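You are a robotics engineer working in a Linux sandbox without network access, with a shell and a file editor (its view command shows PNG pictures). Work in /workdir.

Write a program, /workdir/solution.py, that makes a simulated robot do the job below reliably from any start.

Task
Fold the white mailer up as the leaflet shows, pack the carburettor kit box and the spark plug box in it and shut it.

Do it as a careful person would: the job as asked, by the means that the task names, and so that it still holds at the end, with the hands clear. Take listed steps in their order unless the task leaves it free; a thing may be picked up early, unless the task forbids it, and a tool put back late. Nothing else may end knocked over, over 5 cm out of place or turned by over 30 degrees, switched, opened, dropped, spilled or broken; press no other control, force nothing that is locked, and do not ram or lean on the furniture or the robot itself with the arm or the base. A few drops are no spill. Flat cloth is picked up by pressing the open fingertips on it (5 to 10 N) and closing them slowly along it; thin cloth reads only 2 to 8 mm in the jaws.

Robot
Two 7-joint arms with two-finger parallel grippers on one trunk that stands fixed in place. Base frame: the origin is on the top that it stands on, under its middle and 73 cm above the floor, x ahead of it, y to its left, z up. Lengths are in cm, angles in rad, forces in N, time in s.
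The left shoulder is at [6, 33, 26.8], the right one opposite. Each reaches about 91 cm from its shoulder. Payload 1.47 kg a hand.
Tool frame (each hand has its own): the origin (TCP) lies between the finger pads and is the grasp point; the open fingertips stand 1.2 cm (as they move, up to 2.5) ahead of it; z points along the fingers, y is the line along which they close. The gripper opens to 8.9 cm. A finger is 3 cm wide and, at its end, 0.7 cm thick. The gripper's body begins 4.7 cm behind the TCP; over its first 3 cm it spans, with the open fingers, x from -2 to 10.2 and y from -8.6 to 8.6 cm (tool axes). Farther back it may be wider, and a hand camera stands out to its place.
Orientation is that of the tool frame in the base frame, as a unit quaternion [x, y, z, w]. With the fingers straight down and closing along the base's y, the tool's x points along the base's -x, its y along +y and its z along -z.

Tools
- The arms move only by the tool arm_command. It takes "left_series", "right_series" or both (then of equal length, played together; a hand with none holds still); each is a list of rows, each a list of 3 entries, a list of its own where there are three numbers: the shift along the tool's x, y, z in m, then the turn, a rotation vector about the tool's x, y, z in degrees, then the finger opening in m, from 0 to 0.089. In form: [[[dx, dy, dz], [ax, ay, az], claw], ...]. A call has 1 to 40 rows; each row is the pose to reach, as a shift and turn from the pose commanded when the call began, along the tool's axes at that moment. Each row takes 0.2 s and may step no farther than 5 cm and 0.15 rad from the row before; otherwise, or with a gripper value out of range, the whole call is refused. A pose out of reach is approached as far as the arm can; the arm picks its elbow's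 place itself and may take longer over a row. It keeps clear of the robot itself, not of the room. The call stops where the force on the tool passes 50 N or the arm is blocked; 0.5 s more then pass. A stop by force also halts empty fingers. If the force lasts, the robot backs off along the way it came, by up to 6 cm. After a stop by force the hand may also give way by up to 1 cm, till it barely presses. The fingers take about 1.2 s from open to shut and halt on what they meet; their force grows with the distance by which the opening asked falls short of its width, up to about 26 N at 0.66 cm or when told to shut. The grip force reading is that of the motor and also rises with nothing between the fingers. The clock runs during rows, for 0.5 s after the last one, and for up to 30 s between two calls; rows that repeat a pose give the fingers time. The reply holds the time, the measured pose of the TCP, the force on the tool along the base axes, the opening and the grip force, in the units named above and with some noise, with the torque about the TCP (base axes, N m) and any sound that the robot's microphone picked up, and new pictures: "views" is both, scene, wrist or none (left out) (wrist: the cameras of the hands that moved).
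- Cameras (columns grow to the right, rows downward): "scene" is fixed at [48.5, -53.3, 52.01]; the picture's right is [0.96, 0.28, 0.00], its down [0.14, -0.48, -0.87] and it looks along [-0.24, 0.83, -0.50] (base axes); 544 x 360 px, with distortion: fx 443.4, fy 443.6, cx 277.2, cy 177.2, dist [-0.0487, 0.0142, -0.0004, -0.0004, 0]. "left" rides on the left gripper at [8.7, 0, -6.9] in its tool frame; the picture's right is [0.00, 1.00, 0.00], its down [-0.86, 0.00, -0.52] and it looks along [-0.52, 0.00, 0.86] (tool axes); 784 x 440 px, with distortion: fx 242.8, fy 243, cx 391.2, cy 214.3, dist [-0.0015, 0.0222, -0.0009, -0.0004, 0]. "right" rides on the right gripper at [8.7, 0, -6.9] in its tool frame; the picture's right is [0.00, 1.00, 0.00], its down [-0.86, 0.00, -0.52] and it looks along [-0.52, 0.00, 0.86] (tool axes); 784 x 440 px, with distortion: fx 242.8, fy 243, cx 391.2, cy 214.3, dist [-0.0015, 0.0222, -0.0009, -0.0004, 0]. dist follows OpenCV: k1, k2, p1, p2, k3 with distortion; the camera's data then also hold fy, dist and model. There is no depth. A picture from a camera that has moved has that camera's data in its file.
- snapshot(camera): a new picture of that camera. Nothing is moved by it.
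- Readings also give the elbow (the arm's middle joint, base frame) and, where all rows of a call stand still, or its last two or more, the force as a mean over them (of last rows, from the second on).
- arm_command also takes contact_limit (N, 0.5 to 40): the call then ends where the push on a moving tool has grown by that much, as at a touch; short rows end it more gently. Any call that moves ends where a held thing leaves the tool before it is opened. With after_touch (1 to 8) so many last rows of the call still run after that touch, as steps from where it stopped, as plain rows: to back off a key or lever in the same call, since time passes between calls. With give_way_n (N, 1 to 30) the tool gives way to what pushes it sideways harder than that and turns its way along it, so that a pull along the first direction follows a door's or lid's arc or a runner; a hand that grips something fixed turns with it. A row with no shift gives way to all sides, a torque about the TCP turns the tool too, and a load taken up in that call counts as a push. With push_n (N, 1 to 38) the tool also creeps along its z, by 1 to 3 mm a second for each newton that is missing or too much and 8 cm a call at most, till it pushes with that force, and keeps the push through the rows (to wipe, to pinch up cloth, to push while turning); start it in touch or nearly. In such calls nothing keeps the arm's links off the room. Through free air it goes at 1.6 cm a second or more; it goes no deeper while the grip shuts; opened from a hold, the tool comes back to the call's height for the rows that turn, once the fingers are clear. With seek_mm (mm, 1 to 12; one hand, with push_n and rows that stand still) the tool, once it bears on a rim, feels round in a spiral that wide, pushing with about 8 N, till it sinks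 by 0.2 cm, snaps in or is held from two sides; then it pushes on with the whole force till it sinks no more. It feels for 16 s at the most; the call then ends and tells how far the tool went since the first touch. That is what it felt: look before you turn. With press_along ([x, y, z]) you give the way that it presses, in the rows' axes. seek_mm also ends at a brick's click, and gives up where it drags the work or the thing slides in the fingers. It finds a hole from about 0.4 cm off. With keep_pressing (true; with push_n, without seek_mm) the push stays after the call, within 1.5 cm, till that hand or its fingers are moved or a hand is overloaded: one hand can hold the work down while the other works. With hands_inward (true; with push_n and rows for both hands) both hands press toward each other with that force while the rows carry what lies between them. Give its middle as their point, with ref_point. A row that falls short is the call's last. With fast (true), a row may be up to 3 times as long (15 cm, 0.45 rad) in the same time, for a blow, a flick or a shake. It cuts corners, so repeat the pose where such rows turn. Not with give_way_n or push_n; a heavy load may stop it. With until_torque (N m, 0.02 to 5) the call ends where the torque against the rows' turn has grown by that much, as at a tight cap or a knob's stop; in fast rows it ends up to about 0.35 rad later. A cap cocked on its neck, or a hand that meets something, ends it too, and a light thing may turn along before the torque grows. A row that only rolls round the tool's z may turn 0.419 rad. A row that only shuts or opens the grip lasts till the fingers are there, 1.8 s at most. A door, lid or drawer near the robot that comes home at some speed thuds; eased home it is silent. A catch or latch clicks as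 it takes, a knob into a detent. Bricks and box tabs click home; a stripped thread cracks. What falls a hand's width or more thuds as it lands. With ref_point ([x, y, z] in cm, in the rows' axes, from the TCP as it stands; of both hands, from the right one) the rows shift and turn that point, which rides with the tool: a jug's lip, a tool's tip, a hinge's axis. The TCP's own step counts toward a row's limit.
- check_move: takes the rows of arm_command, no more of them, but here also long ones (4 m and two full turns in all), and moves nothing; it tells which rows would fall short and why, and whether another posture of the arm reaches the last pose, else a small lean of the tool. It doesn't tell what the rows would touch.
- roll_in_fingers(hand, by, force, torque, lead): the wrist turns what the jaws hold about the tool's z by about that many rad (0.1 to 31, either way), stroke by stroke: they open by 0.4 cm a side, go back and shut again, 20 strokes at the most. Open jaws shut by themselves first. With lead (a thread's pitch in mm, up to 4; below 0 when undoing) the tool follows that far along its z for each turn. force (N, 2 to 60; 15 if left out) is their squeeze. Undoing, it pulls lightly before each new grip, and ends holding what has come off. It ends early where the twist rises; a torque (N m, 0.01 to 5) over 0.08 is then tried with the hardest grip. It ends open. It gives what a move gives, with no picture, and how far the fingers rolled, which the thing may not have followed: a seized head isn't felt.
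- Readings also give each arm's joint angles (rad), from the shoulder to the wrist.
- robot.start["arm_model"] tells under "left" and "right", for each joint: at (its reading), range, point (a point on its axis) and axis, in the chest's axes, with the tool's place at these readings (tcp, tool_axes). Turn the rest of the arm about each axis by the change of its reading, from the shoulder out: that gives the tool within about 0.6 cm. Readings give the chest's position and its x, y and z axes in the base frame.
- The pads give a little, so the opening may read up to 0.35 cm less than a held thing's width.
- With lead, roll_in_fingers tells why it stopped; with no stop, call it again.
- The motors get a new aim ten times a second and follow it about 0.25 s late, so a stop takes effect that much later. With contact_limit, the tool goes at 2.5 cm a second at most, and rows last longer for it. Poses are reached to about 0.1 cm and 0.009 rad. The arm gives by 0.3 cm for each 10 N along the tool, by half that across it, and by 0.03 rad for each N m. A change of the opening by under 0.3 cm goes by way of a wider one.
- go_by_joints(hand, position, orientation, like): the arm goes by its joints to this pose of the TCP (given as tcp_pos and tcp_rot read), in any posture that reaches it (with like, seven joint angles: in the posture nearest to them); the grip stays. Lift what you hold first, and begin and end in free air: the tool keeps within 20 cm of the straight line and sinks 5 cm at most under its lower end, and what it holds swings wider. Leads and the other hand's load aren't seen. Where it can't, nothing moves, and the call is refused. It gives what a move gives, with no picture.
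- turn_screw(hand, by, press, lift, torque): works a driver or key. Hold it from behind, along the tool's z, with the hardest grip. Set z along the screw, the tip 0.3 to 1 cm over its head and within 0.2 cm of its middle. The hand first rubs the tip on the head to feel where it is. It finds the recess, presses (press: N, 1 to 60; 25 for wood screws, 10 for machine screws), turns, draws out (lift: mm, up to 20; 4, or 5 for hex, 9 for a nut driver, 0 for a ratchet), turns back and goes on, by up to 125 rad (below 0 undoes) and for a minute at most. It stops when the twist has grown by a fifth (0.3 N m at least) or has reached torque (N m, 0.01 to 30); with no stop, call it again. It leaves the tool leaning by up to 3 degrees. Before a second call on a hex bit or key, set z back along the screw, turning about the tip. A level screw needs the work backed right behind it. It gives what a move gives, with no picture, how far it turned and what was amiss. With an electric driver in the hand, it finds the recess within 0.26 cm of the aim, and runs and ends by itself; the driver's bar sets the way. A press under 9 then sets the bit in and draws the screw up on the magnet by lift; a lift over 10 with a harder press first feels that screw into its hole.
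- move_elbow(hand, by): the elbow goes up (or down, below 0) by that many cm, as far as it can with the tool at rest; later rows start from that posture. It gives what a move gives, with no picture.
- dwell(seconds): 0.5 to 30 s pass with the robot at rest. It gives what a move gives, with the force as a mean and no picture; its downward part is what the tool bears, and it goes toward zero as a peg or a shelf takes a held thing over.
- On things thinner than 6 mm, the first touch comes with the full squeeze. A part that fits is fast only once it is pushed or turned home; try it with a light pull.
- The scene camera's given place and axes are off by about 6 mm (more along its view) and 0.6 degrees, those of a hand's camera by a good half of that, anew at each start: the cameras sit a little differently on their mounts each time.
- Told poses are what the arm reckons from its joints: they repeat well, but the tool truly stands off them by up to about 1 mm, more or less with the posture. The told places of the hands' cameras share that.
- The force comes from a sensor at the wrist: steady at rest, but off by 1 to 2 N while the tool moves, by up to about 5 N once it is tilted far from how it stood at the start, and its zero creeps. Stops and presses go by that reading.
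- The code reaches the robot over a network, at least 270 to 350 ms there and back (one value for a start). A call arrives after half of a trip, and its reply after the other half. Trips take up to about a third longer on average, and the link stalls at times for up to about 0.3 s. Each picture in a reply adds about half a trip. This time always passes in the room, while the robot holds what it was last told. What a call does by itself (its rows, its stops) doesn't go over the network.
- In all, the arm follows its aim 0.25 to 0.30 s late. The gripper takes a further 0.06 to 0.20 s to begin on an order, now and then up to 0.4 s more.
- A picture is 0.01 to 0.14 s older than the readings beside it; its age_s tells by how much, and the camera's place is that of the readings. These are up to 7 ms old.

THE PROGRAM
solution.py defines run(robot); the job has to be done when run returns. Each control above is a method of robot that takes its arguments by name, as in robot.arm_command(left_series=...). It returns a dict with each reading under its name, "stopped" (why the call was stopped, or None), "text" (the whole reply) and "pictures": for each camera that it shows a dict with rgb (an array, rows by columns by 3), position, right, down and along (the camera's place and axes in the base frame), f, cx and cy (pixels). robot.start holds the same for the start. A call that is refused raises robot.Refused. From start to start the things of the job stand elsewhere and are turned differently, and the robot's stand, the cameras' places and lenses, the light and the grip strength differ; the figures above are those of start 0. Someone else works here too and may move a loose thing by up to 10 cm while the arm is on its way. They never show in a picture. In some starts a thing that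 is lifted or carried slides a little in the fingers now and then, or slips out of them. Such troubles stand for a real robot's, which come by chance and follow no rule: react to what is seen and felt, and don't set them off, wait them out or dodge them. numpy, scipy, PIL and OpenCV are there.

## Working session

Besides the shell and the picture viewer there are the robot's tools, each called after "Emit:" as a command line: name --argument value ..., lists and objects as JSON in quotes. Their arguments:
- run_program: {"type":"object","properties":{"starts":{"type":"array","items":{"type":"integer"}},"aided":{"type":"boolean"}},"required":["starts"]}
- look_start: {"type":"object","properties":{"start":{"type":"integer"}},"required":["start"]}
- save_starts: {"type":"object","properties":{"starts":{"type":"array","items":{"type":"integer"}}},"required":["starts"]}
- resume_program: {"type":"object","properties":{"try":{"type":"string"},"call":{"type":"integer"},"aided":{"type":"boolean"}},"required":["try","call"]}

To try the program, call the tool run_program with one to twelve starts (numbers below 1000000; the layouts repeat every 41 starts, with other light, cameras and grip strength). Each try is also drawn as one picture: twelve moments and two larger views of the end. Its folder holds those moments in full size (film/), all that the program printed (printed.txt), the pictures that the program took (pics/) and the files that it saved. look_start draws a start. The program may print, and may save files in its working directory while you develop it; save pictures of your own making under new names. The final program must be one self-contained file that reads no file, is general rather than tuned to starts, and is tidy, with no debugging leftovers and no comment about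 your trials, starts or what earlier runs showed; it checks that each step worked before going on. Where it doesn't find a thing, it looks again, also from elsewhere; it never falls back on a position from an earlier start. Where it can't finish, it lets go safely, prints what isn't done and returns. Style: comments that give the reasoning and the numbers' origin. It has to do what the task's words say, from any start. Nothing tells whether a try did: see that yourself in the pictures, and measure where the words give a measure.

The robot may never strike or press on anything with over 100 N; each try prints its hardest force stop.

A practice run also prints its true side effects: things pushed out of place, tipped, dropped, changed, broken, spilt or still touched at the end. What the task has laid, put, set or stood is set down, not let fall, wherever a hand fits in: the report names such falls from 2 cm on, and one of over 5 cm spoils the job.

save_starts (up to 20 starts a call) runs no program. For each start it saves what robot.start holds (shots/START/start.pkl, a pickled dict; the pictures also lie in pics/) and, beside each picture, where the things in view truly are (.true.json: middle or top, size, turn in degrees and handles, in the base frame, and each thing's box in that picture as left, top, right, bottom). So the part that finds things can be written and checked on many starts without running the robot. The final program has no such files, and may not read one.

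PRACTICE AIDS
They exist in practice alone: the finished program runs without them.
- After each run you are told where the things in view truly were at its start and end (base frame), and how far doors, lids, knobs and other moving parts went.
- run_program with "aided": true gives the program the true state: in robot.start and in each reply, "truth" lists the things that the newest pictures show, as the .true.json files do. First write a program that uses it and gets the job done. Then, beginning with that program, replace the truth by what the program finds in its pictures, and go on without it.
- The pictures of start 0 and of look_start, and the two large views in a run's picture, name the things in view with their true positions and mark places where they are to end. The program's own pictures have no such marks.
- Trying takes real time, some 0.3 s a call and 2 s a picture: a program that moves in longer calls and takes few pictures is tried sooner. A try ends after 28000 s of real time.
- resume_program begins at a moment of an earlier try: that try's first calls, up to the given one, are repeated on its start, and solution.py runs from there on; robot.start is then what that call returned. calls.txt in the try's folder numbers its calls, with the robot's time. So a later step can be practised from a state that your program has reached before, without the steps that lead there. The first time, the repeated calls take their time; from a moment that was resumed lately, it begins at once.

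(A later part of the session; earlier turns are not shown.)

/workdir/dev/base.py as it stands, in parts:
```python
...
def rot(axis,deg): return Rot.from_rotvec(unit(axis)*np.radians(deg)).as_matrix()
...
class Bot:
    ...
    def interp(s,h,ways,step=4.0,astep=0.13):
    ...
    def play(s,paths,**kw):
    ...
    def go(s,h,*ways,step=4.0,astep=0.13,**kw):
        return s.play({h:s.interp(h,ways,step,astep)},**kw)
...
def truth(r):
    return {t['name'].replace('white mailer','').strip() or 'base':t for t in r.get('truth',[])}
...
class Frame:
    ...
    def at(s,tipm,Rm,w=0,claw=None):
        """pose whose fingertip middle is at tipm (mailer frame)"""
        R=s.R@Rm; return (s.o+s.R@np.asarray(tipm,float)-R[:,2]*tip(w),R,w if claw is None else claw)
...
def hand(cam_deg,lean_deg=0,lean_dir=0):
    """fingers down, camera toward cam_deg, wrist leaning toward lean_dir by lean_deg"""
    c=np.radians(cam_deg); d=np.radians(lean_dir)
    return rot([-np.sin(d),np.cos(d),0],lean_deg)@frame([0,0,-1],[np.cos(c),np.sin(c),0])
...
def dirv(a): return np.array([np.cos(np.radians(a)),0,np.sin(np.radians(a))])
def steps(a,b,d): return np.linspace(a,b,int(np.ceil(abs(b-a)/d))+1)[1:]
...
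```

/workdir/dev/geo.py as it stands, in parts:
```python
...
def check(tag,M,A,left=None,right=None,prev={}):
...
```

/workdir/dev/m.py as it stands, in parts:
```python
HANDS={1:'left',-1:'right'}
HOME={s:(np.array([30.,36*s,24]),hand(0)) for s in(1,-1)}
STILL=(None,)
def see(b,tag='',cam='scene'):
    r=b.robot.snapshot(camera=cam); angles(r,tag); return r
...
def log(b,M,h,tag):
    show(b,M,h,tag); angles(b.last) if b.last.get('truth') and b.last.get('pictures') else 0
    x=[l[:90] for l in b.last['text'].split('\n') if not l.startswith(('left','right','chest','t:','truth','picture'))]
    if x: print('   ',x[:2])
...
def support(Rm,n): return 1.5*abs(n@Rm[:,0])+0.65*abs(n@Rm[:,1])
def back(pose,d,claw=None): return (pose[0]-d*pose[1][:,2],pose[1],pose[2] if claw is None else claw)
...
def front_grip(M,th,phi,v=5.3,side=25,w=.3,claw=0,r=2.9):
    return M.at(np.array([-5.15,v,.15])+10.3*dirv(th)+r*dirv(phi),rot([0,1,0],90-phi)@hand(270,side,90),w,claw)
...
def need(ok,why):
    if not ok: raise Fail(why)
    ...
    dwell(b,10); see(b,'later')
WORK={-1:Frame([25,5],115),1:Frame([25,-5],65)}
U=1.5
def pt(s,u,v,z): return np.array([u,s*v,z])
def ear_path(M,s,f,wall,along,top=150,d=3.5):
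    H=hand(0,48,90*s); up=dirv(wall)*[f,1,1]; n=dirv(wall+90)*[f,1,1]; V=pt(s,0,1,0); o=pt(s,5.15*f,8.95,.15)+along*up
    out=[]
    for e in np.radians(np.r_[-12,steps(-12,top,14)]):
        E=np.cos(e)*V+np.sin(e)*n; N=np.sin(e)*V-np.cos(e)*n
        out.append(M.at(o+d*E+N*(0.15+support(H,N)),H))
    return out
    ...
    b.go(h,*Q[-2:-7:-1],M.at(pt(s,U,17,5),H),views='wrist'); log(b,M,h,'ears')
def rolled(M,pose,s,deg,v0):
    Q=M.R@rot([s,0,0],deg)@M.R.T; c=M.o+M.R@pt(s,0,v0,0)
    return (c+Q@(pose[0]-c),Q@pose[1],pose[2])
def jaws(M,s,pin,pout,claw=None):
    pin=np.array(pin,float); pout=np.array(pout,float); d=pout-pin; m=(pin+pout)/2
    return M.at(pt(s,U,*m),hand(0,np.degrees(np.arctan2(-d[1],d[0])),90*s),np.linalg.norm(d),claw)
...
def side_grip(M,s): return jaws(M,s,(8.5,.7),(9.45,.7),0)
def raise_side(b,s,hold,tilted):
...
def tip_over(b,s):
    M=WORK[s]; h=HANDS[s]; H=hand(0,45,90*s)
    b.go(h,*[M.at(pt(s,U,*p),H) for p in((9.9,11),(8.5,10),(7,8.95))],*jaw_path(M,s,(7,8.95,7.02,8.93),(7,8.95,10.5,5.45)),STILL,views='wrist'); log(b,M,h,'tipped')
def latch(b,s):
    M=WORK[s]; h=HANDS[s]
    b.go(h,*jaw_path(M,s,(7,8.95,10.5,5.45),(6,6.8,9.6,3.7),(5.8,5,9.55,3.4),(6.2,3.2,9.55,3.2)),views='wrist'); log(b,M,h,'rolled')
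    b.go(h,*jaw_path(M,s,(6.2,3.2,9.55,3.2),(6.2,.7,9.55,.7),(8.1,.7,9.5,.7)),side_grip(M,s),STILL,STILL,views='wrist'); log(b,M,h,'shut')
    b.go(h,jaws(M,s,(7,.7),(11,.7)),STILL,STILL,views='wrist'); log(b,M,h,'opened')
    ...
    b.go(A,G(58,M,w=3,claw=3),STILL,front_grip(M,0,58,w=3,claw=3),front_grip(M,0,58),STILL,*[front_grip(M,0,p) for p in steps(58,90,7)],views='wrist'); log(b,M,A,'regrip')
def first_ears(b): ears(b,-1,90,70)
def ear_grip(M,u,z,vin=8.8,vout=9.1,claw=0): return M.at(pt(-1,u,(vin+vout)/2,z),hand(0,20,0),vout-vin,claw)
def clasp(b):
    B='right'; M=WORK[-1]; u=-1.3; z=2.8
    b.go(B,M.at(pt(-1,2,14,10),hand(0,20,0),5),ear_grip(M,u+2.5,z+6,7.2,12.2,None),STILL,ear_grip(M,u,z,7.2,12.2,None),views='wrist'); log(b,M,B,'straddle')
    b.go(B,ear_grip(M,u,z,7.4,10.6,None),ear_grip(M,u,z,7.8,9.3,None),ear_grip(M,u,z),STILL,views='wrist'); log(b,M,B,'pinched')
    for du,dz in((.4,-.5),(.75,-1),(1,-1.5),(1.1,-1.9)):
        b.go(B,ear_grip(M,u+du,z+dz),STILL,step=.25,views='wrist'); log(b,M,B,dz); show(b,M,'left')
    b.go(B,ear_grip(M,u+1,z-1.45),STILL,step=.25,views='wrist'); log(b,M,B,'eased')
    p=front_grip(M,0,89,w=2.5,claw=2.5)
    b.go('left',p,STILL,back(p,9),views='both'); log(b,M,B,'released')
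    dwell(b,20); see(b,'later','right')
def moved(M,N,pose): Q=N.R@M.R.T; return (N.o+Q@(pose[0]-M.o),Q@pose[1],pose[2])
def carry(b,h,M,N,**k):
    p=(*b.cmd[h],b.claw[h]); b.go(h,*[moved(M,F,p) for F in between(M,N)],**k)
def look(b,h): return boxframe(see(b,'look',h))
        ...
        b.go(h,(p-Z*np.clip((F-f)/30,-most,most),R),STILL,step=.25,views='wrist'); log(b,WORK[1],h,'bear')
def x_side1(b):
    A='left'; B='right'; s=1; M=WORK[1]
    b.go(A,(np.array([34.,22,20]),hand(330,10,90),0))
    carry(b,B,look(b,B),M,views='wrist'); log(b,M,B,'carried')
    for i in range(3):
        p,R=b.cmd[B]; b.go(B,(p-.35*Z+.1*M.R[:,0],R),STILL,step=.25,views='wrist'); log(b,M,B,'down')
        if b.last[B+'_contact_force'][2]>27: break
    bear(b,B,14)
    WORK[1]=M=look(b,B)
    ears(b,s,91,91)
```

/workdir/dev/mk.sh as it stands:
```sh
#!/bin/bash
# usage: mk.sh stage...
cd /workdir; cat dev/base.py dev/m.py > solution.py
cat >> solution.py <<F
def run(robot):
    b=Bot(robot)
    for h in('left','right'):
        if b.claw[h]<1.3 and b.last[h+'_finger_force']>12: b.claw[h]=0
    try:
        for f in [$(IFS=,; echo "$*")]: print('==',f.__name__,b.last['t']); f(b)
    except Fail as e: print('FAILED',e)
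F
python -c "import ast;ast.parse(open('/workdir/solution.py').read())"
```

Emit:
resume_program --try "038_start31" --call 49 --aided true

```text
start 31: the program ran to its end; ended at 189 s after 12 calls; force stops 0; side effects: mailer left front ear is still touched; mailer left back ear is still touched; picture: runs/039_start31/film.png
truly, at the start (base frame, cm): white mailer middle [23.3, 5.2, 0.2], turned 119.0 degrees; carburettor kit box middle [17.3, 37.9, 0.9], turned -52.0 degrees; white mailer inside top [23.0, 5.0, 0.3], turned 119.0 degrees; spark plug box middle [25.9, -34.3, 1.1], turned -84.0 degrees; white mailer left front ear middle [35.9, -0.7, 0.2], turned to -0.0 degrees (shut 90.0, open 0.0); white mailer left inner wall middle [32.8, -11.7, 0.2], turned to -0.0 degrees (shut 90.0, open 0.0); white mailer left wall top middle [31.1, -8.8, 0.2], turned to -0.0 degrees (shut 90.0, open 0.0); blue t-shirt middle [-3.3, 65.3, 4.8], its own corners (two of the hem, then the upper outer ends) [[-12.7, 64.4, 0.8], [-2.2, 67.2, 0.6], [-11.3, 52.4, 1.6], [-10.2, 71.2, 0.5]], the middle of its top edge [7.7, 62.0, 0.9], 12% lying open; white mailer left outer wall middle [29.4, -5.7, 0.2], turned to -0.0 degrees (shut 90.0, open 0.0); washing basket middle [-2.5, 63.0, 4.3], turned 90.0 degrees; white mailer front wall middle [30.5, 9.2, 0.2], turned to 0.0 degrees (shut 90.0, open 0.0); white mailer left back ear middle [21.7, -8.6, 0.2], turned to 0.0 degrees (shut 90.0, open 0.0); white mailer back wall middle [16.1, 1.1, 0.2], turned to -0.0 degrees (shut 90.0, open 0.0); white mailer left lid wing middle [14.1, -12.0, 0.2], turned to 0.0 degrees (shut 90.0, open 0.0); white mailer right front ear middle [24.9, 19.0, 0.2],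 turned to -0.0 degrees (shut 90.0, open 0.0)
truly, at the end (base frame, cm): white mailer middle [25.3, -5.1, 0.2], turned 64.0 degrees; carburettor kit box middle [17.3, 37.9, 0.9], turned -52.0 degrees; white mailer inside top [24.9, -4.9, 0.3], turned 64.0 degrees; spark plug box middle [25.9, -34.3, 1.1], turned -84.0 degrees; white mailer left front ear middle [23.9, -14.4, 3.0], turned to 89.8 degrees (shut 90.0, open 0.0); white mailer left back ear middle [18.9, -12.0, 3.0], turned to 89.9 degrees (shut 90.0, open 0.0); white mailer left outer wall middle [19.9, -16.4, 0.2], turned to 0.9 degrees (shut 90.0, open 0.0); white mailer right inner wall middle [33.7, 12.4, 0.2], turned to -0.0 degrees (shut 90.0, open 0.0); white mailer right wall top middle [32.2, 9.3, 0.2], turned to -0.0 degrees (shut 90.0, open 0.0); white mailer left wall top middle [18.4, -19.5, 0.2], turned to -0.0 degrees (shut 90.0, open 0.0); white mailer right outer wall middle [30.7, 6.2, 0.2], turned to -0.0 degrees (shut 90.0, open 0.0); white mailer left lid wing middle [16.5, -12.5, 11.4], turned to 0.8 degrees (shut 90.0, open 0.0); white mailer right front ear middle [31.9, 2.2, 3.1], turned to 77.8 degrees (shut 90.0, open 0.0); white mailer front wall middle [29.8, -7.3, 3.3], turned to 92.7 degrees (shut 90.0, open 0.0); white mailer right back ear middle [26.7, 6.1, 3.1], turned to 39.5 degrees (shut 90.0, open 0.0); white mailer back wall middle [20.8, -2.9, 3.3], turned to 92.7 degrees (shut 90.0, open 0.0)
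truly, parts that move: white mailer left front ear turns from 90 (shut) to 0 (open) degrees: -0 at the start, -0 to 125.8 on the way, 89.8 at the end; white mailer left inner wall turns from 90 (shut) to 0 (open) degrees: -0 at the start, -0 to -0 on the way, -0 at the end; white mailer left wall top turns from 90 (shut) to 0 (open) degrees: -0 at the start, -0 to -0 on the way, -0 at the end; white mailer left outer wall turns from 90 (shut) to 0 (open) degrees: -0 at the start, -0 to 1.3 on the way, 0.9 at the end; white mailer front wall turns from 90 (shut) to 0 (open) degrees: 0 at the start, 0 to 92.7 on the way, 92.7 at the end; white mailer left back ear turns from 90 (shut) to 0 (open) degrees: 0 at the start, 0 to 130.6 on the way, 89.9 at the end; white mailer back wall turns from 90 (shut) to 0 (open) degrees: -0 at the start, -0 to 92.7 on the way, 92.7 at the end; white mailer left lid wing turns from 90 (shut) to 0 (open) degrees: 0 at the start, 0 to 0.8 on the way, 0.8 at the end
== x_side1 160.2
look | lfe=89 lbe=89 low=1 llw=1 fw=92 bw=88 | [30.4, 2.3, 0.2] 111.0 tilt 0
carried right t 166.0 tip [-0.57 -8.95  1.53] F [0.8 1.5 6.9] w 0.3 
 | lfe=89 lbe=89 low=1 llw=1 fw=92 bw=88 | [25.3, -5.0, 0.2] 65.0 tilt 0
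down right t 167.7 tip [-0.56 -8.9   1.47] F [-4.3  1.  17.7] w 0.3 
 | lfe=90 lbe=90 low=1 llw=1 fw=93 bw=89 | [25.3, -5.0, 0.2] 65.0 tilt 0
down right t 169.3 tip [-0.46 -8.9   1.17] F [-4.2  0.3 18.9] w 0.3 
 | lfe=90 lbe=90 low=1 llw=1 fw=93 bw=92 | [25.3, -5.0, 0.2] 65.0 tilt 0
down right t 171.0 tip [-0.44 -8.88  1.06] F [-6.5 -2.6 28.9] w 0.3 
 | lfe=90 lbe=90 low=1 llw=1 fw=93 bw=93 | [25.3, -5.0, 0.2] 65.0 tilt 0
bear right t 172.6 tip [-0.44 -8.91  1.06] F [-2.6  2.2  9.8] w 0.3 
 | lfe=90 lbe=90 low=1 llw=1 fw=93 bw=93 | [25.3, -5.0, 0.2] 64.0 tilt 0
bear right t 174.1 tip [-0.43 -8.91  1.06] F [-4.   1.7 13.7] w 0.3 
 | lfe=90 lbe=90 low=1 llw=1 fw=93 bw=93 | [25.3, -5.0, 0.2] 64.0 tilt 0
look | lfe=90 lbe=90 low=1 llw=1 fw=93 bw=93 | [25.3, -5.0, 0.2] 64.0 tilt 0
back ear left t 180.0 tip [-1.5   7.03  2.89] F [5.  3.8 3.5] w 0.0 
 | lfe=87 lbe=91 low=1 rbe=54 rlw=62 llw=1 fw=92 bw=93 | [23.8, -4.6, 0.2] 73.0 tilt 0
front ear left t 185.8 tip [1.83 6.71 2.66] F [-0.4 -0.8 -0.4] w 0.0 
 | lfe=90 rfe=150 lbe=90 low=1 rbe=39 fw=93 rlw=22 llw=1 bw=93 | [25.2, -5.1, 0.2] 65.0 tilt 0
ears left t 188.3 tip [ 1.48 17.04  4.99] F [ 1.2 -1.2  0. ] w 0.0 
 | lfe=90 lbe=90 low=1 llw=1 rfe=78 fw=93 rbe=40 bw=93 rlw=22 | [25.3, -5.1, 0.2] 64.0 tilt 0
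```

```bash
cd /workdir
python - <<'E'
s=open('dev/m.py').read()
a=s.index('def ear_path('); z=s.index('def rolled')
s=s[:a]+'''def ear_path(M,s,f,wall,give=0,top=168,d=3.4):
    up=dirv(wall)*[f,1,1]; n=dirv(wall+90)*[f,1,1]; V=pt(s,0,1,0); o=pt(s,5.15*f,8.95,.15)+2.6*up
    out=[]
    for e in np.r_[-12,steps(-12,top,13)]:
        H=rot([0,1,0],np.interp(e,[50,110],[10,25])*(f<0))@hand(0,np.interp(e,[65,140],[55 if f<0 else 45,22]),90*s)
        c,sn=np.cos(np.radians(e)),np.sin(np.radians(e)); E=c*V+sn*n; N=sn*V-c*n
        out.append(M.at(o+d*E+N*(0.15+support(H,N))-n*give*np.clip((e-110)/(top-110),0,1),H))
    return out
def ears(b,s,front,rear,give):
    M=WORK[s]; h=HANDS[s]; H=hand(0,48,90*s)
    P=ear_path(M,s,-1,rear,give)
    b.go(h,M.at(pt(s,-4,21,12),H),M.at(pt(s,-9,18,4),H),*P,views='wrist'); log(b,M,h,'back ear')
    Q=ear_path(M,s,1,front,give/4)
    b.go(h,*P[-2:-9:-1],M.at(pt(s,0,17,5),H),M.at(pt(s,9,17,4),H),*Q,views='wrist'); log(b,M,h,'front ear')
    b.go(h,*Q[-2:-9:-1],M.at(pt(s,U,17,5),H),views='wrist'); log(b,M,h,'ears')
'''+s[z:]
s=s.replace("U=1.5","U=2").replace("ears(b,-1,90,70)","ears(b,-1,90,72,.9)")
a=s.index('def clasp('); z=s.index('def moved')
s=s[:a]+'''def clasp(b):
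    B='right'; M=WORK[-1]=look(b,B); u=-1.3; z=2.8
    b.go(B,M.at(pt(-1,2,14,10),hand(0,20,0),5),ear_grip(M,u+2.5,z+6,7,12,None),STILL,ear_grip(M,u,z,7,12,None),views='wrist'); log(b,M,B,'straddle')
    b.go(B,ear_grip(M,u,z),STILL,STILL,views='wrist'); log(b,M,B,'pinched')
    b.go(B,ear_grip(M,u+.75,z-1),ear_grip(M,u+1.1,z-1.9),STILL,step=.25,views='wrist'); log(b,M,B,'down')
    b.go(B,ear_grip(M,u+1,z-1.35),STILL,step=.25,views='wrist'); log(b,M,B,'eased')
    p=front_grip(M,0,90,w=2.5,claw=2.5)
    b.go('left',p,STILL,back(p,9),(np.array([34.,24,20]),hand(330,10,90),0),views='wrist'); log(b,M,B,'released')
'''+s[z:]
s=s[:s.index('def x_side1')]+'''def lift_flap(b,s,pivot,deg):
    M=WORK[s]; h=HANDS[s]; o=HANDS[-s]; H=hand(0,45,90*s); hold=(*b.cmd[o],0)
    b.go(h,M.at(pt(s,U,26,7),H),M.at(pt(s,U,25,1.1),H))
    raise_side(b,s,hold,rolled(M,hold,s,deg,pivot))
def side1(b):
    A='left'; B='right'; s=1
    carry(b,B,look(b,B),WORK[1]); WORK[1]=M=look(b,B)
    ears(b,s,92,88,.1)
    lift_flap(b,s,-12,6); tip_over(b,s); latch(b,s)
def side2(b):
    A='left'; B='right'; s=-1; M=look(b,A)
    b.go(A,side_grip(M,1),STILL,views='wrist'); log(b,M,A,'hold')
    p=(*b.cmd[B],3); b.go(B,p,STILL,back(p,9),(np.array([32.,-22,18]),hand(0,20,270),0),views='wrist'); log(b,M,B,'released')
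    carry(b,A,M,WORK[s]); WORK[s]=M=look(b,A)
    lift_flap(b,s,-12,6); tip_over(b,s); latch(b,s)
    b.play({h:b.interp(h,[jaws(M,t,(7.5,.7),(10.5,.7)),STILL,jaws(M,t,(7.5,9),(10.5,9)),(*HOME[t],6)]) for t,h in HANDS.items()},views='both'); log(b,M,B,'tray')
'''
open('dev/m.py','w').write(s)
E
cat > dev/c3.py <<'E'
import sys; sys.path.insert(0,'/workdir/dev')
from geo import *
exec(open('/workdir/dev/m.py').read())
M=WORK[1]; B=ear_grip(M,-.3,1.5); S=dict(fw=92,bw=88,lfe=90,lbe=90)
P=ear_path(M,1,-1,88,.1); E=np.r_[-12,steps(-12,168,13)]
for i in (0,4,6,8,14): check(f'be{E[i]:.0f}',M,dict(S,rbe=max(0,E[i])),P[i],B)
P=ear_path(M,1,1,92,.1)
for i in (0,14): check(f'fe{E[i]:.0f}',M,dict(S,rbe=87,rfe=max(0,E[i])),P[i],B)
M=WORK[-1]; A=front_grip(M,0,90); S=dict(fw=90,bw=72)
P=ear_path(M,-1,-1,72,.9)
for i in (0,14): check(f'be{E[i]:.0f}',M,dict(S,lbe=max(0,E[i])),A,P[i])
P=ear_path(M,-1,1,90,.2); check('fe',M,dict(S,lbe=87,lfe=168),A,P[14])
E
python dev/c3.py
```

```text
be-12
   l q=[0.3, 0.2, 0.0, 2.7, 1.1, 1.1, -1.1] lim4=0.43 fix=(5.6, 'cam/leaflet') card=(0.9, 'link/rlw') floor=2.0
   r q=[0.8, -0.2, -0.0, 2.9, 0.5, 0.7, 0.7] lim4=0.28 fix=(9.8, 'cam/leaflet') card=(0.1, 'link/lfe') floor=5.0 arms=(17.5, 'finger/body')
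be39
   l q=[0.2, 0.2, 0.0, 2.6, 1.1, 1.1, -1.0] lim4=0.54 fix=(2.9, 'cam/leaflet') card=(1.8, 'body/riw') floor=2.1
   r q=[0.8, -0.2, -0.0, 2.9, 0.5, 0.7, 0.7] lim4=0.28 fix=(9.8, 'cam/leaflet') card=(0.1, 'link/lfe') floor=5.0 arms=(17.2, 'finger/link')
be65
   l q=[0.3, 0.3, 0.1, 2.5, 1.1, 1.1, -0.9] lim4=0.61 fix=(1.7, 'cam/leaflet') card=(1.8, 'body/riw') floor=2.0
   r q=[0.8, -0.2, -0.0, 2.9, 0.5, 0.7, 0.7] lim4=0.28 fix=(9.8, 'cam/leaflet') card=(0.1, 'link/lfe') floor=5.0 arms=(15.7, 'finger/link')
be91
   l q=[0.4, 0.2, 0.1, 2.5, 1.0, 1.0, -0.6] lim4=0.68 fix=(1.5, 'cam/leaflet') card=(2.4, 'block/rlw') floor=3.4
   r q=[0.8, -0.2, -0.0, 2.9, 0.5, 0.7, 0.7] lim4=0.28 fix=(9.8, 'cam/leaflet') card=(0.1, 'link/lfe') floor=5.0 arms=(13.7, 'finger/link')
be168
   l q=[0.7, 0.2, 0.0, 2.4, 0.6, 0.9, -0.1] lim4=0.77 fix=(4.6, 'cam/leaflet') card=(1.0, 'block/rlw') floor=5.5
   r q=[0.8, -0.2, -0.0, 2.9, 0.5, 0.7, 0.7] lim4=0.28 fix=(9.8, 'cam/leaflet') card=(0.1, 'link/lfe') floor=5.0 arms=(7.3, 'link/body')
fe-12
   l q=[0.3, 0.3, 0.1, 2.4, 1.1, 0.9, -0.9] lim4=0.79 fix=(-0.1, 'body/leaflet') card=(2.1, 'link/rfe') floor=3.6
   r q=[0.8, -0.2, -0.0, 2.9, 0.5, 0.7, 0.7] lim4=0.28 fix=(9.8, 'cam/leaflet') card=(0.1, 'link/lfe') floor=5.0 arms=(15.8, 'finger/body')
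fe168
   l q=[0.8, 0.1, 0.0, 2.5, 0.8, 0.5, -0.3] lim4=0.62 fix=(4.5, 'cam/leaflet') card=(0.7, 'link/rfe') floor=5.8
   r q=[0.8, -0.2, -0.0, 2.9, 0.5, 0.7, 0.7] lim4=0.28 fix=(9.8, 'cam/leaflet') card=(0.1, 'link/lfe') floor=5.0 arms=(7.4, 'link/body')
be-12
   l q=[1.3, -0.4, -0.7, 3.2, 0.3, -0.1, -0.8] lim4=-0.02 fix=(1.5, 'wrist/Lbase') card=(0.3, 'link/fw') floor=6.4
   r q=[0.2, 0.2, 0.0, 2.7, 1.2, 1.0, -1.1] lim4=0.42 fix=(5.9, 'cam/leaflet') card=(1.0, 'link/lbe') floor=1.3 arms=(17.9, 'cam/body')
be168
   l q=[1.3, -0.4, -0.7, 3.2, 0.3, -0.1, -0.8] lim4=-0.02 fix=(1.5, 'wrist/Lbase') card=(0.3, 'link/fw') floor=6.4
   r q=[0.7, 0.2, 0.0, 2.4, 0.6, 0.9, -0.1] lim4=0.71 fix=(6.1, 'cam/leaflet') card=(0.7, 'cam/lfe') floor=5.6 arms=(6.0, 'cam/body')
fe
   l q=[1.3, -0.4, -0.7, 3.2, 0.3, -0.1, -0.8] lim4=-0.02 fix=(1.5, 'wrist/Lbase') card=(0.3, 'link/fw') floor=6.4
   r q=[0.8, 0.1, 0.0, 2.5, 0.8, 0.5, -0.3] lim4=0.63 fix=(4.4, 'cam/leaflet') card=(0.7, 'link/lfe') floor=5.8 arms=(5.0, 'cam/body')
```

```bash
cd /workdir && sed -i 's/WORK={-1:Frame(\[25,5\],115),1:Frame(\[25,-5\],65)}/WORK={-1:Frame([26.5,1],112),1:Frame([26,-3],67)}/' dev/m.py && python dev/c3.py | grep -A2 -E "^(be-12|fe)" | cut -c1-130 && dev/mk.sh regrip first_ears clasp side1 side2
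```

```text
be-12
   l q=[0.2, 0.1, 0.0, 2.7, 1.1, 1.1, -1.1] lim4=0.42 fix=(5.3, 'cam/leaflet') card=(0.9, 'link/rlw') floor=2.0
   r q=[0.8, -0.1, -0.0, 2.8, 0.5, 0.7, 0.7] lim4=0.36 fix=(8.5, 'cam/leaflet') card=(0.1, 'link/lfe') floor=5.0 arms=(17.5, 'fing
--
fe-12
   l q=[0.3, 0.3, 0.1, 2.4, 1.1, 0.9, -1.0] lim4=0.77 fix=(-0.1, 'body/leaflet') card=(2.1, 'link/rfe') floor=3.6
   r q=[0.8, -0.1, -0.0, 2.8, 0.5, 0.7, 0.7] lim4=0.36 fix=(8.5, 'cam/leaflet') card=(0.1, 'link/lfe') floor=5.0 arms=(15.8, 'fing
fe168
   l q=[0.8, 0.1, 0.0, 2.6, 0.8, 0.5, -0.4] lim4=0.58 fix=(3.8, 'cam/leaflet') card=(0.7, 'link/rfe') floor=5.8
   r q=[0.8, -0.1, -0.0, 2.8, 0.5, 0.7, 0.7] lim4=0.36 fix=(8.5, 'cam/leaflet') card=(0.1, 'link/lfe') floor=5.0 arms=(7.4, 'link/
be-12
   l q=[1.8, -0.3, -1.0, 3.0, 0.3, -0.1, -0.8] lim4=0.13 fix=(5.8, 'wrist/Lbase') card=(0.3, 'link/fw') floor=6.4
   r q=[0.1, 0.2, 0.0, 2.8, 1.1, 1.1, -1.1] lim4=0.40 fix=(5.4, 'cam/leaflet') card=(1.0, 'link/lbe') floor=1.3 arms=(17.9, 'cam/b
--
fe
   l q=[1.8, -0.3, -1.0, 3.0, 0.3, -0.1, -0.8] lim4=0.13 fix=(5.8, 'wrist/Lbase') card=(0.3, 'link/fw') floor=6.4
   r q=[0.7, 0.1, 0.0, 2.6, 0.8, 0.5, -0.4] lim4=0.55 fix=(3.1, 'cam/leaflet') card=(0.7, 'link/lfe') floor=5.8 arms=(5.0, 'cam/bo
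```

Emit:
resume_program --try "036_start31" --call 36 --aided true

```text
start 31: the program ran to its end; ended at 239 s after 43 calls; force stops 1, the hardest at 70 N; side effects: mailer right inner is still touched; mailer left inner is still touched; picture: runs/040_start31/film.png
truly, at the start (base frame, cm): white mailer middle [23.3, 5.2, 0.2], turned 119.0 degrees; carburettor kit box middle [17.3, 37.9, 0.9], turned -52.0 degrees; white mailer inside top [23.0, 5.0, 0.3], turned 119.0 degrees; spark plug box middle [25.9, -34.3, 1.1], turned -84.0 degrees; white mailer left front ear middle [35.9, -0.7, 0.2], turned to -0.0 degrees (shut 90.0, open 0.0); white mailer left inner wall middle [32.8, -11.7, 0.2], turned to -0.0 degrees (shut 90.0, open 0.0); white mailer left wall top middle [31.1, -8.8, 0.2], turned to -0.0 degrees (shut 90.0, open 0.0); blue t-shirt middle [-3.3, 65.3, 4.8], its own corners (two of the hem, then the upper outer ends) [[-12.7, 64.4, 0.8], [-2.2, 67.2, 0.6], [-11.3, 52.4, 1.6], [-10.2, 71.2, 0.5]], the middle of its top edge [7.7, 62.0, 0.9], 12% lying open; white mailer left outer wall middle [29.4, -5.7, 0.2], turned to -0.0 degrees (shut 90.0, open 0.0); washing basket middle [-2.5, 63.0, 4.3], turned 90.0 degrees; white mailer front wall middle [30.5, 9.2, 0.2], turned to 0.0 degrees (shut 90.0, open 0.0); white mailer left back ear middle [21.7, -8.6, 0.2], turned to 0.0 degrees (shut 90.0, open 0.0); white mailer back wall middle [16.1, 1.1, 0.2], turned to -0.0 degrees (shut 90.0, open 0.0); white mailer left lid wing middle [14.1, -12.0, 0.2], turned to 0.0 degrees (shut 90.0, open 0.0); white mailer right front ear middle [24.9, 19.0, 0.2], turned to -0.0 degrees (shut 90.0, open 0.0)
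truly, at the end (base frame, cm): white mailer middle [27.3, 1.1, 12.2], turned 102.0 degrees; carburettor kit box middle [17.3, 37.9, 0.9], turned -52.0 degrees; white mailer inside top [26.9, 1.1, 12.3], turned 102.0 degrees; spark plug box middle [25.9, -34.3, 1.1], turned -84.0 degrees; white mailer left front ear middle [31.9, -7.0, 16.2], turned to 89.9 degrees (shut 90.0, open 0.0); white mailer right front ear middle [28.1, 10.5, 16.1], turned to 89.9 degrees (shut 90.0, open 0.0); white mailer left outer wall middle [28.6, -8.1, 15.4], turned to 90.4 degrees (shut 90.0, open 0.0); white mailer right outer wall middle [24.7, 10.1, 15.2], turned to 90.4 degrees (shut 90.0, open 0.0); white mailer left inner wall middle [28.4, -7.4, 15.8], turned to 120.2 degrees (shut 90.0, open 0.0); white mailer right inner wall middle [24.8, 9.5, 15.7], turned to 120.2 degrees (shut 90.0, open 0.0); white mailer right wall top middle [24.2, 9.7, 18.5], turned to 57.9 degrees (shut 90.0, open 0.0); white mailer left wall top middle [27.9, -7.9, 18.6], turned to 57.4 degrees (shut 90.0, open 0.0); white mailer right back ear middle [21.4, 9.1, 14.8], turned to 89.9 degrees (shut 90.0, open 0.0); white mailer left back ear middle [25.2, -8.5, 14.9], turned to 89.9 degrees (shut 90.0, open 0.0); white mailer front wall middle [32.2, 2.2, 16.3], turned to 79.2 degrees (shut 90.0, open 0.0); white mailer right lid wing middle [16.0, 9.5, 21.6], turned to 0.1 degrees (shut 90.0, open 0.0)
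truly, parts that move: white mailer left front ear turns from 90 (shut) to 0 (open) degrees: -0 at the start, -0 to 167.6 on the way, 89.9 at the end; white mailer left inner wall turns from 90 (shut) to 0 (open) degrees: -0 at the start, -0 to 121.1 on the way, 120.2 at the end; white mailer left wall top turns from 90 (shut) to 0 (open) degrees: -0 at the start, -0 to 58.4 on the way, 57.4 at the end; white mailer left outer wall turns from 90 (shut) to 0 (open) degrees: -0 at the start, -0 to 90.4 on the way, 90.4 at the end; white mailer front wall turns from 90 (shut) to 0 (open) degrees: 0 at the start, 0 to 92.4 on the way, 79.2 at the end; white mailer left back ear turns from 90 (shut) to 0 (open) degrees: 0 at the start, 0 to 162.5 on the way, 89.9 at the end; white mailer back wall turns from 90 (shut) to 0 (open) degrees: -0 at the start, -0 to 79.3 on the way, 79.3 at the end; white mailer left lid wing turns from 90 (shut) to 0 (open) degrees: 0 at the start, 0 to 0.8 on the way, 0.8 at the end
, 0.2] 67.0 tilt 0
opened left t 202.9 tip [2.02 8.99 0.52] F [-0.9 -0.8 -0.1] w 4.03 
 | rfe=90 row=90 riw=116 lfe=89 lbe=89 rwt=48 low=1 rbe=89 lwt=1 fw=91 llw=1 liw=1 | [26.2, -2.9, 0.2] 67.0 tilt 0
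== side2 202.9
look | rfe=90 row=90 riw=116 lfe=89 lbe=89 rwt=48 low=1 rbe=89 lwt=1 fw=91 llw=1 liw=1 | [26.2, -2.9, 0.2] 67.0 tilt 0
hold left t 204.9 tip [2.03 8.95 0.49] F [-1.5  0.  -0.2] w 1.06 
 | rfe=90 row=90 riw=125 lfe=88 lbe=88 rwt=53 low=1 rbe=90 lwt=1 fw=91 liw=1 llw=1 | [26.2, -2.9, 0.2] 67.0 tilt 0
released right t 208.8 tip [ 12.59 -14.62  15.71] F [-0.6  0.7  0.4] w 0.0 
 | rfe=90 row=90 riw=121 rwt=58 rbe=90 fw=91 bw=78 lfe=88 lbe=85 | [26.2, -2.9, 0.3] 67.0 tilt 0
look | rfe=90 row=90 riw=121 rwt=59 rbe=90 fw=91 bw=79 llw=1 lfe=88 liw=1 | [26.4, 1.3, 0.4] 112.0 tilt 0
tilted left t 216.0 tip [2.   9.1  0.88] F [ 0.1  0.4 -0.1] w 0.95 
 | rfe=90 row=90 riw=121 rwt=59 rbe=90 liw=1 fw=91 lwt=1 bw=79 low=0 | [26.3, 1.4, 1.6] 112.0 tilt 6
half right t 220.4 tip [  2.   -18.84   6.68] F [-1.2  2.7 -1. ] w 0.0 
 | rfe=90 row=90 riw=120 liw=7 rwt=60 rbe=90 lwt=8 fw=91 low=33 bw=79 lfe=88 | [26.3, 1.2, 0.5] 112.0 tilt 1
up right t 222.7 tip [ 2.06 -9.99 11.54] F [-0.6  1.8 -0.4] w 0.0 
 | rfe=90 row=90 riw=120 liw=5 rwt=60 rbe=90 lwt=6 fw=91 llw=1 low=85 lfe=89 lbe=88 | [26.3, 1.3, 0.5] 112.0 tilt 0
tipped right t 225.5 tip [ 2.01 -8.88  7.15] F [-1.1  1.5  1.5] w 4.98 
 | rfe=90 row=90 riw=120 lwt=37 rwt=60 liw=11 rbe=90 lfe=90 low=90 lbe=90 fw=91 llw=1 | [26.3, 1.3, 0.3] 112.0 tilt 1
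rolled right t 229.6 tip [ 2.05 -7.95  3.11] F [0.4 0.4 0.9] w 3.31 
 | rfe=90 row=90 riw=120 liw=88 lfe=90 lwt=58 low=90 rwt=60 rbe=90 lbe=90 fw=91 bw=79 | [26.3, 1.2, 0.3] 112.0 tilt 1
shut right t 232.7 tip [ 2.04 -9.12  0.53] F [0.1 0.2 0.1] w 0.91 
 | lfe=90 rfe=90 row=90 low=90 riw=119 liw=121 rwt=60 lwt=58 rbe=90 lbe=90 fw=91 bw=79 | [26.4, 1.2, 0.4] 112.0 tilt 0
opened right t 235.0 tip [ 2.05 -9.11  0.64] F [0.4 0.8 0.9] w 4.03 
 | lfe=90 rfe=90 row=90 low=90 riw=119 liw=112 lwt=53 rwt=60 rbe=90 lbe=89 fw=91 bw=79 | [26.4, 1.2, 0.3] 112.0 tilt 1
STOP stopped in row 8 (left hand): the force on the tool passed its limit at 70 N (the readings
tray right t 238.2 tip [  0.91 -12.03  13.03] F [2.6 6.2 0.2] w 6.04 
 | lfe=90 rfe=90 low=90 row=90 liw=121 riw=121 rwt=58 lwt=57 lbe=90 rbe=90 fw=79 | [27.3, 1.1, 12.2] 103.0 tilt 11
    ['stops so far: 1, the hardest at 70 N', 'stopped in row 8 (left hand): the force on the tool passed its limit at 70 N (the readings']
```

```bash
cd /workdir && cut -c1-170 runs/040_start31/printed.txt | head -52; cat runs/040_start31/calls.txt | sed -n '36,80p' | tr '\n' ';'
```

```text
== regrip 117.2
regrip left t 129.4 tip [5.18 5.31 2.97] F [0.2 0.2 0.8] w 0.27 
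 | fw=89 bw=72 low=0 lbe=1 | [26.4, 1.3, 0.3] 112.0 tilt 2
== first_ears 129.4
back ear right t 135.9 tip [-4.87 -5.99  2.88] F [ 0.2  1.4 -0.3] w 0.0 
 | lbe=162 fw=89 bw=59 llw=1 | [26.3, 1.3, 0.3] 112.0 tilt 1
front ear right t 142.8 tip [ 2.89 -6.11  2.55] F [-0.9  0.7 -0.2] w 0.0 
 | lfe=168 fw=89 lbe=85 bw=62 llw=1 | [26.4, 1.3, 0.3] 112.0 tilt 1
ears right t 146.4 tip [  2.01 -17.02   4.87] F [-1.2  2.4 -0.2] w 0.0 
 | fw=89 lfe=88 lbe=85 bw=62 | [26.4, 1.3, 0.3] 112.0 tilt 1
== clasp 146.4
look | fw=89 lfe=88 lbe=85 bw=62 | [26.4, 1.3, 0.3] 112.0 tilt 1
straddle right t 150.5 tip [-1.19 -9.62  2.68] F [-0.3  0.6 -0.4] w 5.02 
 | lfe=88 lbe=85 fw=89 llw=1 bw=62 | [26.4, 1.3, 0.3] 112.0 tilt 1
pinched right t 153.0 tip [-1.24 -9.05  2.74] F [-0.3  1.1  0. ] w 0.27 
 | lfe=90 lbe=90 fw=89 bw=62 llw=1 | [26.4, 1.3, 0.3] 112.0 tilt 1
down right t 156.2 tip [-0.19 -8.92  1.47] F [-6.4 -1.1 18. ] w 0.3 
 | lfe=90 lbe=90 low=1 fw=92 bw=78 llw=1 | [26.7, 1.5, 0.3] 113.0 tilt 1
eased right t 158.0 tip [-0.28 -9.05  1.43] F [-1.8 -0.   4.1] w 0.3 
 | lfe=89 lbe=90 low=1 fw=92 llw=1 bw=78 | [26.6, 1.4, 0.3] 113.0 tilt 1
released right t 161.4 tip [-0.25 -9.07  1.38] F [-1.1  0.5  3.1] w 0.3 
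 | lfe=90 lbe=90 low=1 fw=92 llw=1 bw=78 | [26.7, 1.4, 0.2] 112.0 tilt 0
== side1 161.4
look | lfe=90 lbe=90 low=1 fw=92 llw=1 bw=78 | [26.7, 1.4, 0.2] 112.0 tilt 0
look | lfe=90 lbe=90 low=1 fw=92 llw=1 bw=78 | [26.1, -2.9, 0.2] 67.0 tilt 0
back ear left t 171.4 tip [-3.16  5.89  2.63] F [ 1.  -0.5  0.4] w 0.0 
 | lfe=90 rbe=159 lbe=90 low=1 bw=78 fw=92 llw=1 | [26.0, -3.0, 0.2] 68.0 tilt 0
front ear left t 178.2 tip [2.62 5.94 2.45] F [-0.4  0.2 -0.3] w 0.0 
 | rfe=162 lfe=91 lbe=90 low=1 rbe=82 fw=91 bw=78 llw=1 | [26.2, -3.1, 0.2] 66.0 tilt 0
ears left t 181.1 tip [ 1.94 16.92  4.95] F [ 0.2 -1.7  0.1] w 0.0 
 | lfe=90 lbe=90 low=1 fw=91 rfe=84 bw=78 llw=1 | [26.1, -3.1, 0.2] 67.0 tilt 0
tilted right t 184.5 tip [-0.52 -9.31  1.69] F [-1.2  0.9 -0.2] w 0.27 
 | lfe=90 lbe=90 low=4 lwt=1 fw=91 liw=1 llw=1 bw=78 | [26.1, -3.1, 1.2] 67.0 tilt 5
half left t 189.1 tip [ 1.99 18.58  6.71] F [ 0.5 -1.3 -0.1] w 0.0 
 | lfe=90 lbe=90 riw=8 low=1 rwt=9 lwt=1 fw=91 row=34 bw=78 llw=1 liw=1 rfe=86 | [26.1, -3.0, 0.2] 67.0 tilt 0
up left t 191.4 tip [ 2.03  9.8  11.51] F [ 0.4 -0.9  0.2] w 0.0 
 | lfe=90 lbe=90 riw=5 low=1 rwt=6 lwt=1 fw=91 row=85 rfe=89 bw=78 llw=1 | [26.2, -3.0, 0.2] 67.0 tilt 0
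tipped left t 194.2 tip [2.02 8.7  7.02] F [-0.2  0.4  1.2] w 4.9 
 | lfe=90 rwt=38 lbe=90 riw=10 low=1 row=90 rfe=90 rbe=90 lwt=1 fw=91 bw=78 | [26.1, -3.0, 0.2] 67.0 tilt 0
rolled left t 197.6 tip [2.   7.85 3.04] F [-0.4  0.2  0.9] w 3.31 
 | riw=94 rwt=54 lfe=90 rfe=89 row=88 lbe=90 low=1 rbe=89 lwt=1 fw=91 bw=78 llw=1 | [26.1, -3.1, 0.2] 67.0 tilt 0
shut left t 200.7 tip [1.99 9.   0.5 ] F [-0.2 -0.4 -0.3] w 0.95 
 | rfe=90 row=90 riw=122 lfe=90 lbe=90 rwt=57 low=1 rbe=90 lwt=1 fw=91 llw=1 bw=78 | [26.2, -2.9, 0.2] 67.0 tilt 0
opened left t 202.9 tip [2.02 8.99 0.52] F [-0.9 -0.8 -0.1] w 4.03 
 | rfe=90 row=90 riw=116 lfe=89 lbe=89 rwt=48 low=1 rbe=89 lwt=1 fw=91 llw=1 liw=1 | [26.2, -2.9, 0.2] 67.0 tilt 0
== side2 202.9
look | rfe=90 row=90 riw=116 lfe=89 lbe=89 rwt=48 low=1 rbe=89 lwt=1 fw=91 llw=1 liw=1 | [26.2, -2.9, 0.2] 67.0 tilt 0
hold left t 204.9 tip [2.03 8.95 0.49] F [-1.5  0.  -0.2] w 1.06 
 | rfe=90 row=90 riw=125 lfe=88 lbe=88 rwt=53 low=1 rbe=90 lwt=1 fw=91 liw=1 llw=1 | [26.2, -2.9, 0.2] 67.0 tilt 0
released right t 208.8 tip [ 12.59 -14.62  15.71] F [-0.6  0.7  0.4] w 0.0 
 | rfe=90 row=90 riw=121 rwt=58 rbe=90 fw=91 bw=78 lfe=88 lbe=85 | [26.2, -2.9, 0.3] 67.0 tilt 0
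look | rfe=90 row=90 riw=121 rwt=59 rbe=90 fw=91 bw=79 llw=1 lfe=88 liw=1 | [26.4, 1.3, 0.4] 112.0 tilt 0
36 117.2 s arm_command;37 124.0 s arm_command;38 129.4 s arm_command;39 135.9 s arm_command;40 142.8 s arm_command;41 146.4 s arm_command;42 147.0 s snapshot;43 150.5 s arm_command;44 153.0 s arm_command;45 156.2 s arm_command;46 158.0 s arm_command;47 161.4 s arm_command;48 162.0 s snapshot;49 165.0 s arm_command;50 165.3 s snapshot;51 171.4 s arm_command;52 178.2 s arm_command;53 181.1 s arm_command;54 183.2 s arm_command;55 184.5 s arm_command;56 186.1 s arm_command;57 187.6 s arm_command;58 189.1 s arm_command;59 191.4 s arm_command;60 194.2 s arm_command;61 197.6 s arm_command;62 200.7 s arm_command;63 202.9 s arm_command;64 203.5 s snapshot;65 204.9 s arm_command;66 208.8 s arm_command;67 211.8 s arm_command;68 212.2 s snapshot;69 214.7 s arm_command;70 216.0 s arm_command;71 217.3 s arm_command;72 218.7 s arm_command;73 220.4 s arm_command;74 222.7 s arm_command;75 225.5 s arm_command;76 229.6 s arm_command;77 232.7 s arm_command;78 235.0 s arm_command;79 238.2 s arm_command;
```

```bash
cd /workdir
python - <<'E'
s=open('dev/m.py').read()
a=s.index('def ear_path('); z=s.index('def rolled')
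s=s[:a]+'''def ear_path(M,s,f,wall,first=-12,top=170,d=3.4):
    up=dirv(wall)*[f,1,1]; n=dirv(wall+90)*[f,1,1]; V=pt(s,0,1,0); o=pt(s,5.15*f,8.95,.15)+2.6*up
    out=[]
    for e in np.r_[first,steps(first,top,13)]:
        H=rot([0,1,0],np.interp(e,[50,110],[10,25])*(f<0))@hand(0,np.interp(e,[65,140],[55 if f<0 else 45,22]),90*s)
        c,sn=np.cos(np.radians(e)),np.sin(np.radians(e)); E=c*V+sn*n; N=sn*V-c*n
        out.append(M.at(o+d*E+N*(0.15+support(H,N)),H))
    return out
def ears(b,s,front,rear,top):
    M=WORK[s]; h=HANDS[s]; H=hand(0,48,90*s)
    P=ear_path(M,s,-1,rear,top=top)
    b.go(h,M.at(pt(s,-4,21,12),H),M.at(pt(s,-9,18,4),H),*P,views='wrist'); log(b,M,h,'back ear')
    Q=ear_path(M,s,1,front)
    b.go(h,*P[-2:5:-1],M.at(pt(s,0,17,5),H),M.at(pt(s,9,17,4),H),*Q,views='wrist'); log(b,M,h,'front ear')
    b.go(h,*Q[-2:5:-1],M.at(pt(s,U,15,5),H),views='wrist'); log(b,M,h,'ears')
'''+s[z:]
s=s.replace("ears(b,-1,90,72,.9)","ears(b,-1,90,72,140)").replace("ears(b,s,92,88,.1)","ears(b,s,92,88,170)")
a=s.index('def clasp('); z=s.index("    p=front_grip(M,0,90,w=2.5")
s=s[:a]+'''def now(b,n,h='left'): return truth(see(b,n,h))[n]['now']
def clasp(b):
    B='right'; M=WORK[-1]=look(b,B); u=-1.3; a=now(b,'back wall'); z=1.6+(90-a)/13
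    b.go(B,M.at(pt(-1,2,14,10),hand(0,20,0),5),ear_grip(M,u+2.5,z+6,7,12,None),STILL,ear_grip(M,u,z,7,12,None),views='wrist'); log(b,M,B,'straddle')
    b.go(B,ear_grip(M,u,z),STILL,STILL,views='wrist'); log(b,M,B,'pinched'); z-=.1
    for i in range(3):
        d=(88-a)/13; u+=d*(.8 if i==0 else .4); z-=d
        b.go(B,ear_grip(M,u+.1,z-.6),STILL,STILL,ear_grip(M,u,z-.1),STILL,step=.25,views='wrist'); log(b,M,B,'down')
        a=now(b,'back wall')
        if a>85.5: break
'''+s[z:]
s=s.replace('''    lift_flap(b,s,-12,6); tip_over(b,s); latch(b,s)
def side2''','''    lift_flap(b,s,-12,6); tip_over(b,s); latch(b,s)
    need(now(b,'right wall top')>70,'no latch')
def side2''')
s=s.replace('''    lift_flap(b,s,-12,6); tip_over(b,s); latch(b,s)
    b.play(''','''    H=hand(0,48,-90); P=ear_path(M,s,-1,88,60)
    b.go(B,M.at(pt(s,0,17,9),H),M.at(pt(s,-1,15,3.5),H),*P,*P[-2::-1],M.at(pt(s,U,15,5),H),views='wrist'); log(b,M,B,'back ear')
    lift_flap(b,s,-12,6); tip_over(b,s); latch(b,s)
    need(now(b,'left wall top','right')>70,'no latch')
    b.play(''')
s=s.replace("[jaws(M,t,(7.5,.7),(10.5,.7)),STILL,jaws(M,t,(7.5,9),(10.5,9)),(*HOME[t],6)]","[jaws(M,t,(7,.7),(11,.7)),STILL,STILL,STILL,STILL,jaws(M,t,(7,10),(11,10)),(*HOME[t],4)]")
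open('dev/m.py','w').write(s)
E
dev/mk.sh first_ears clasp side1 side2
```

```text
(no output)
```

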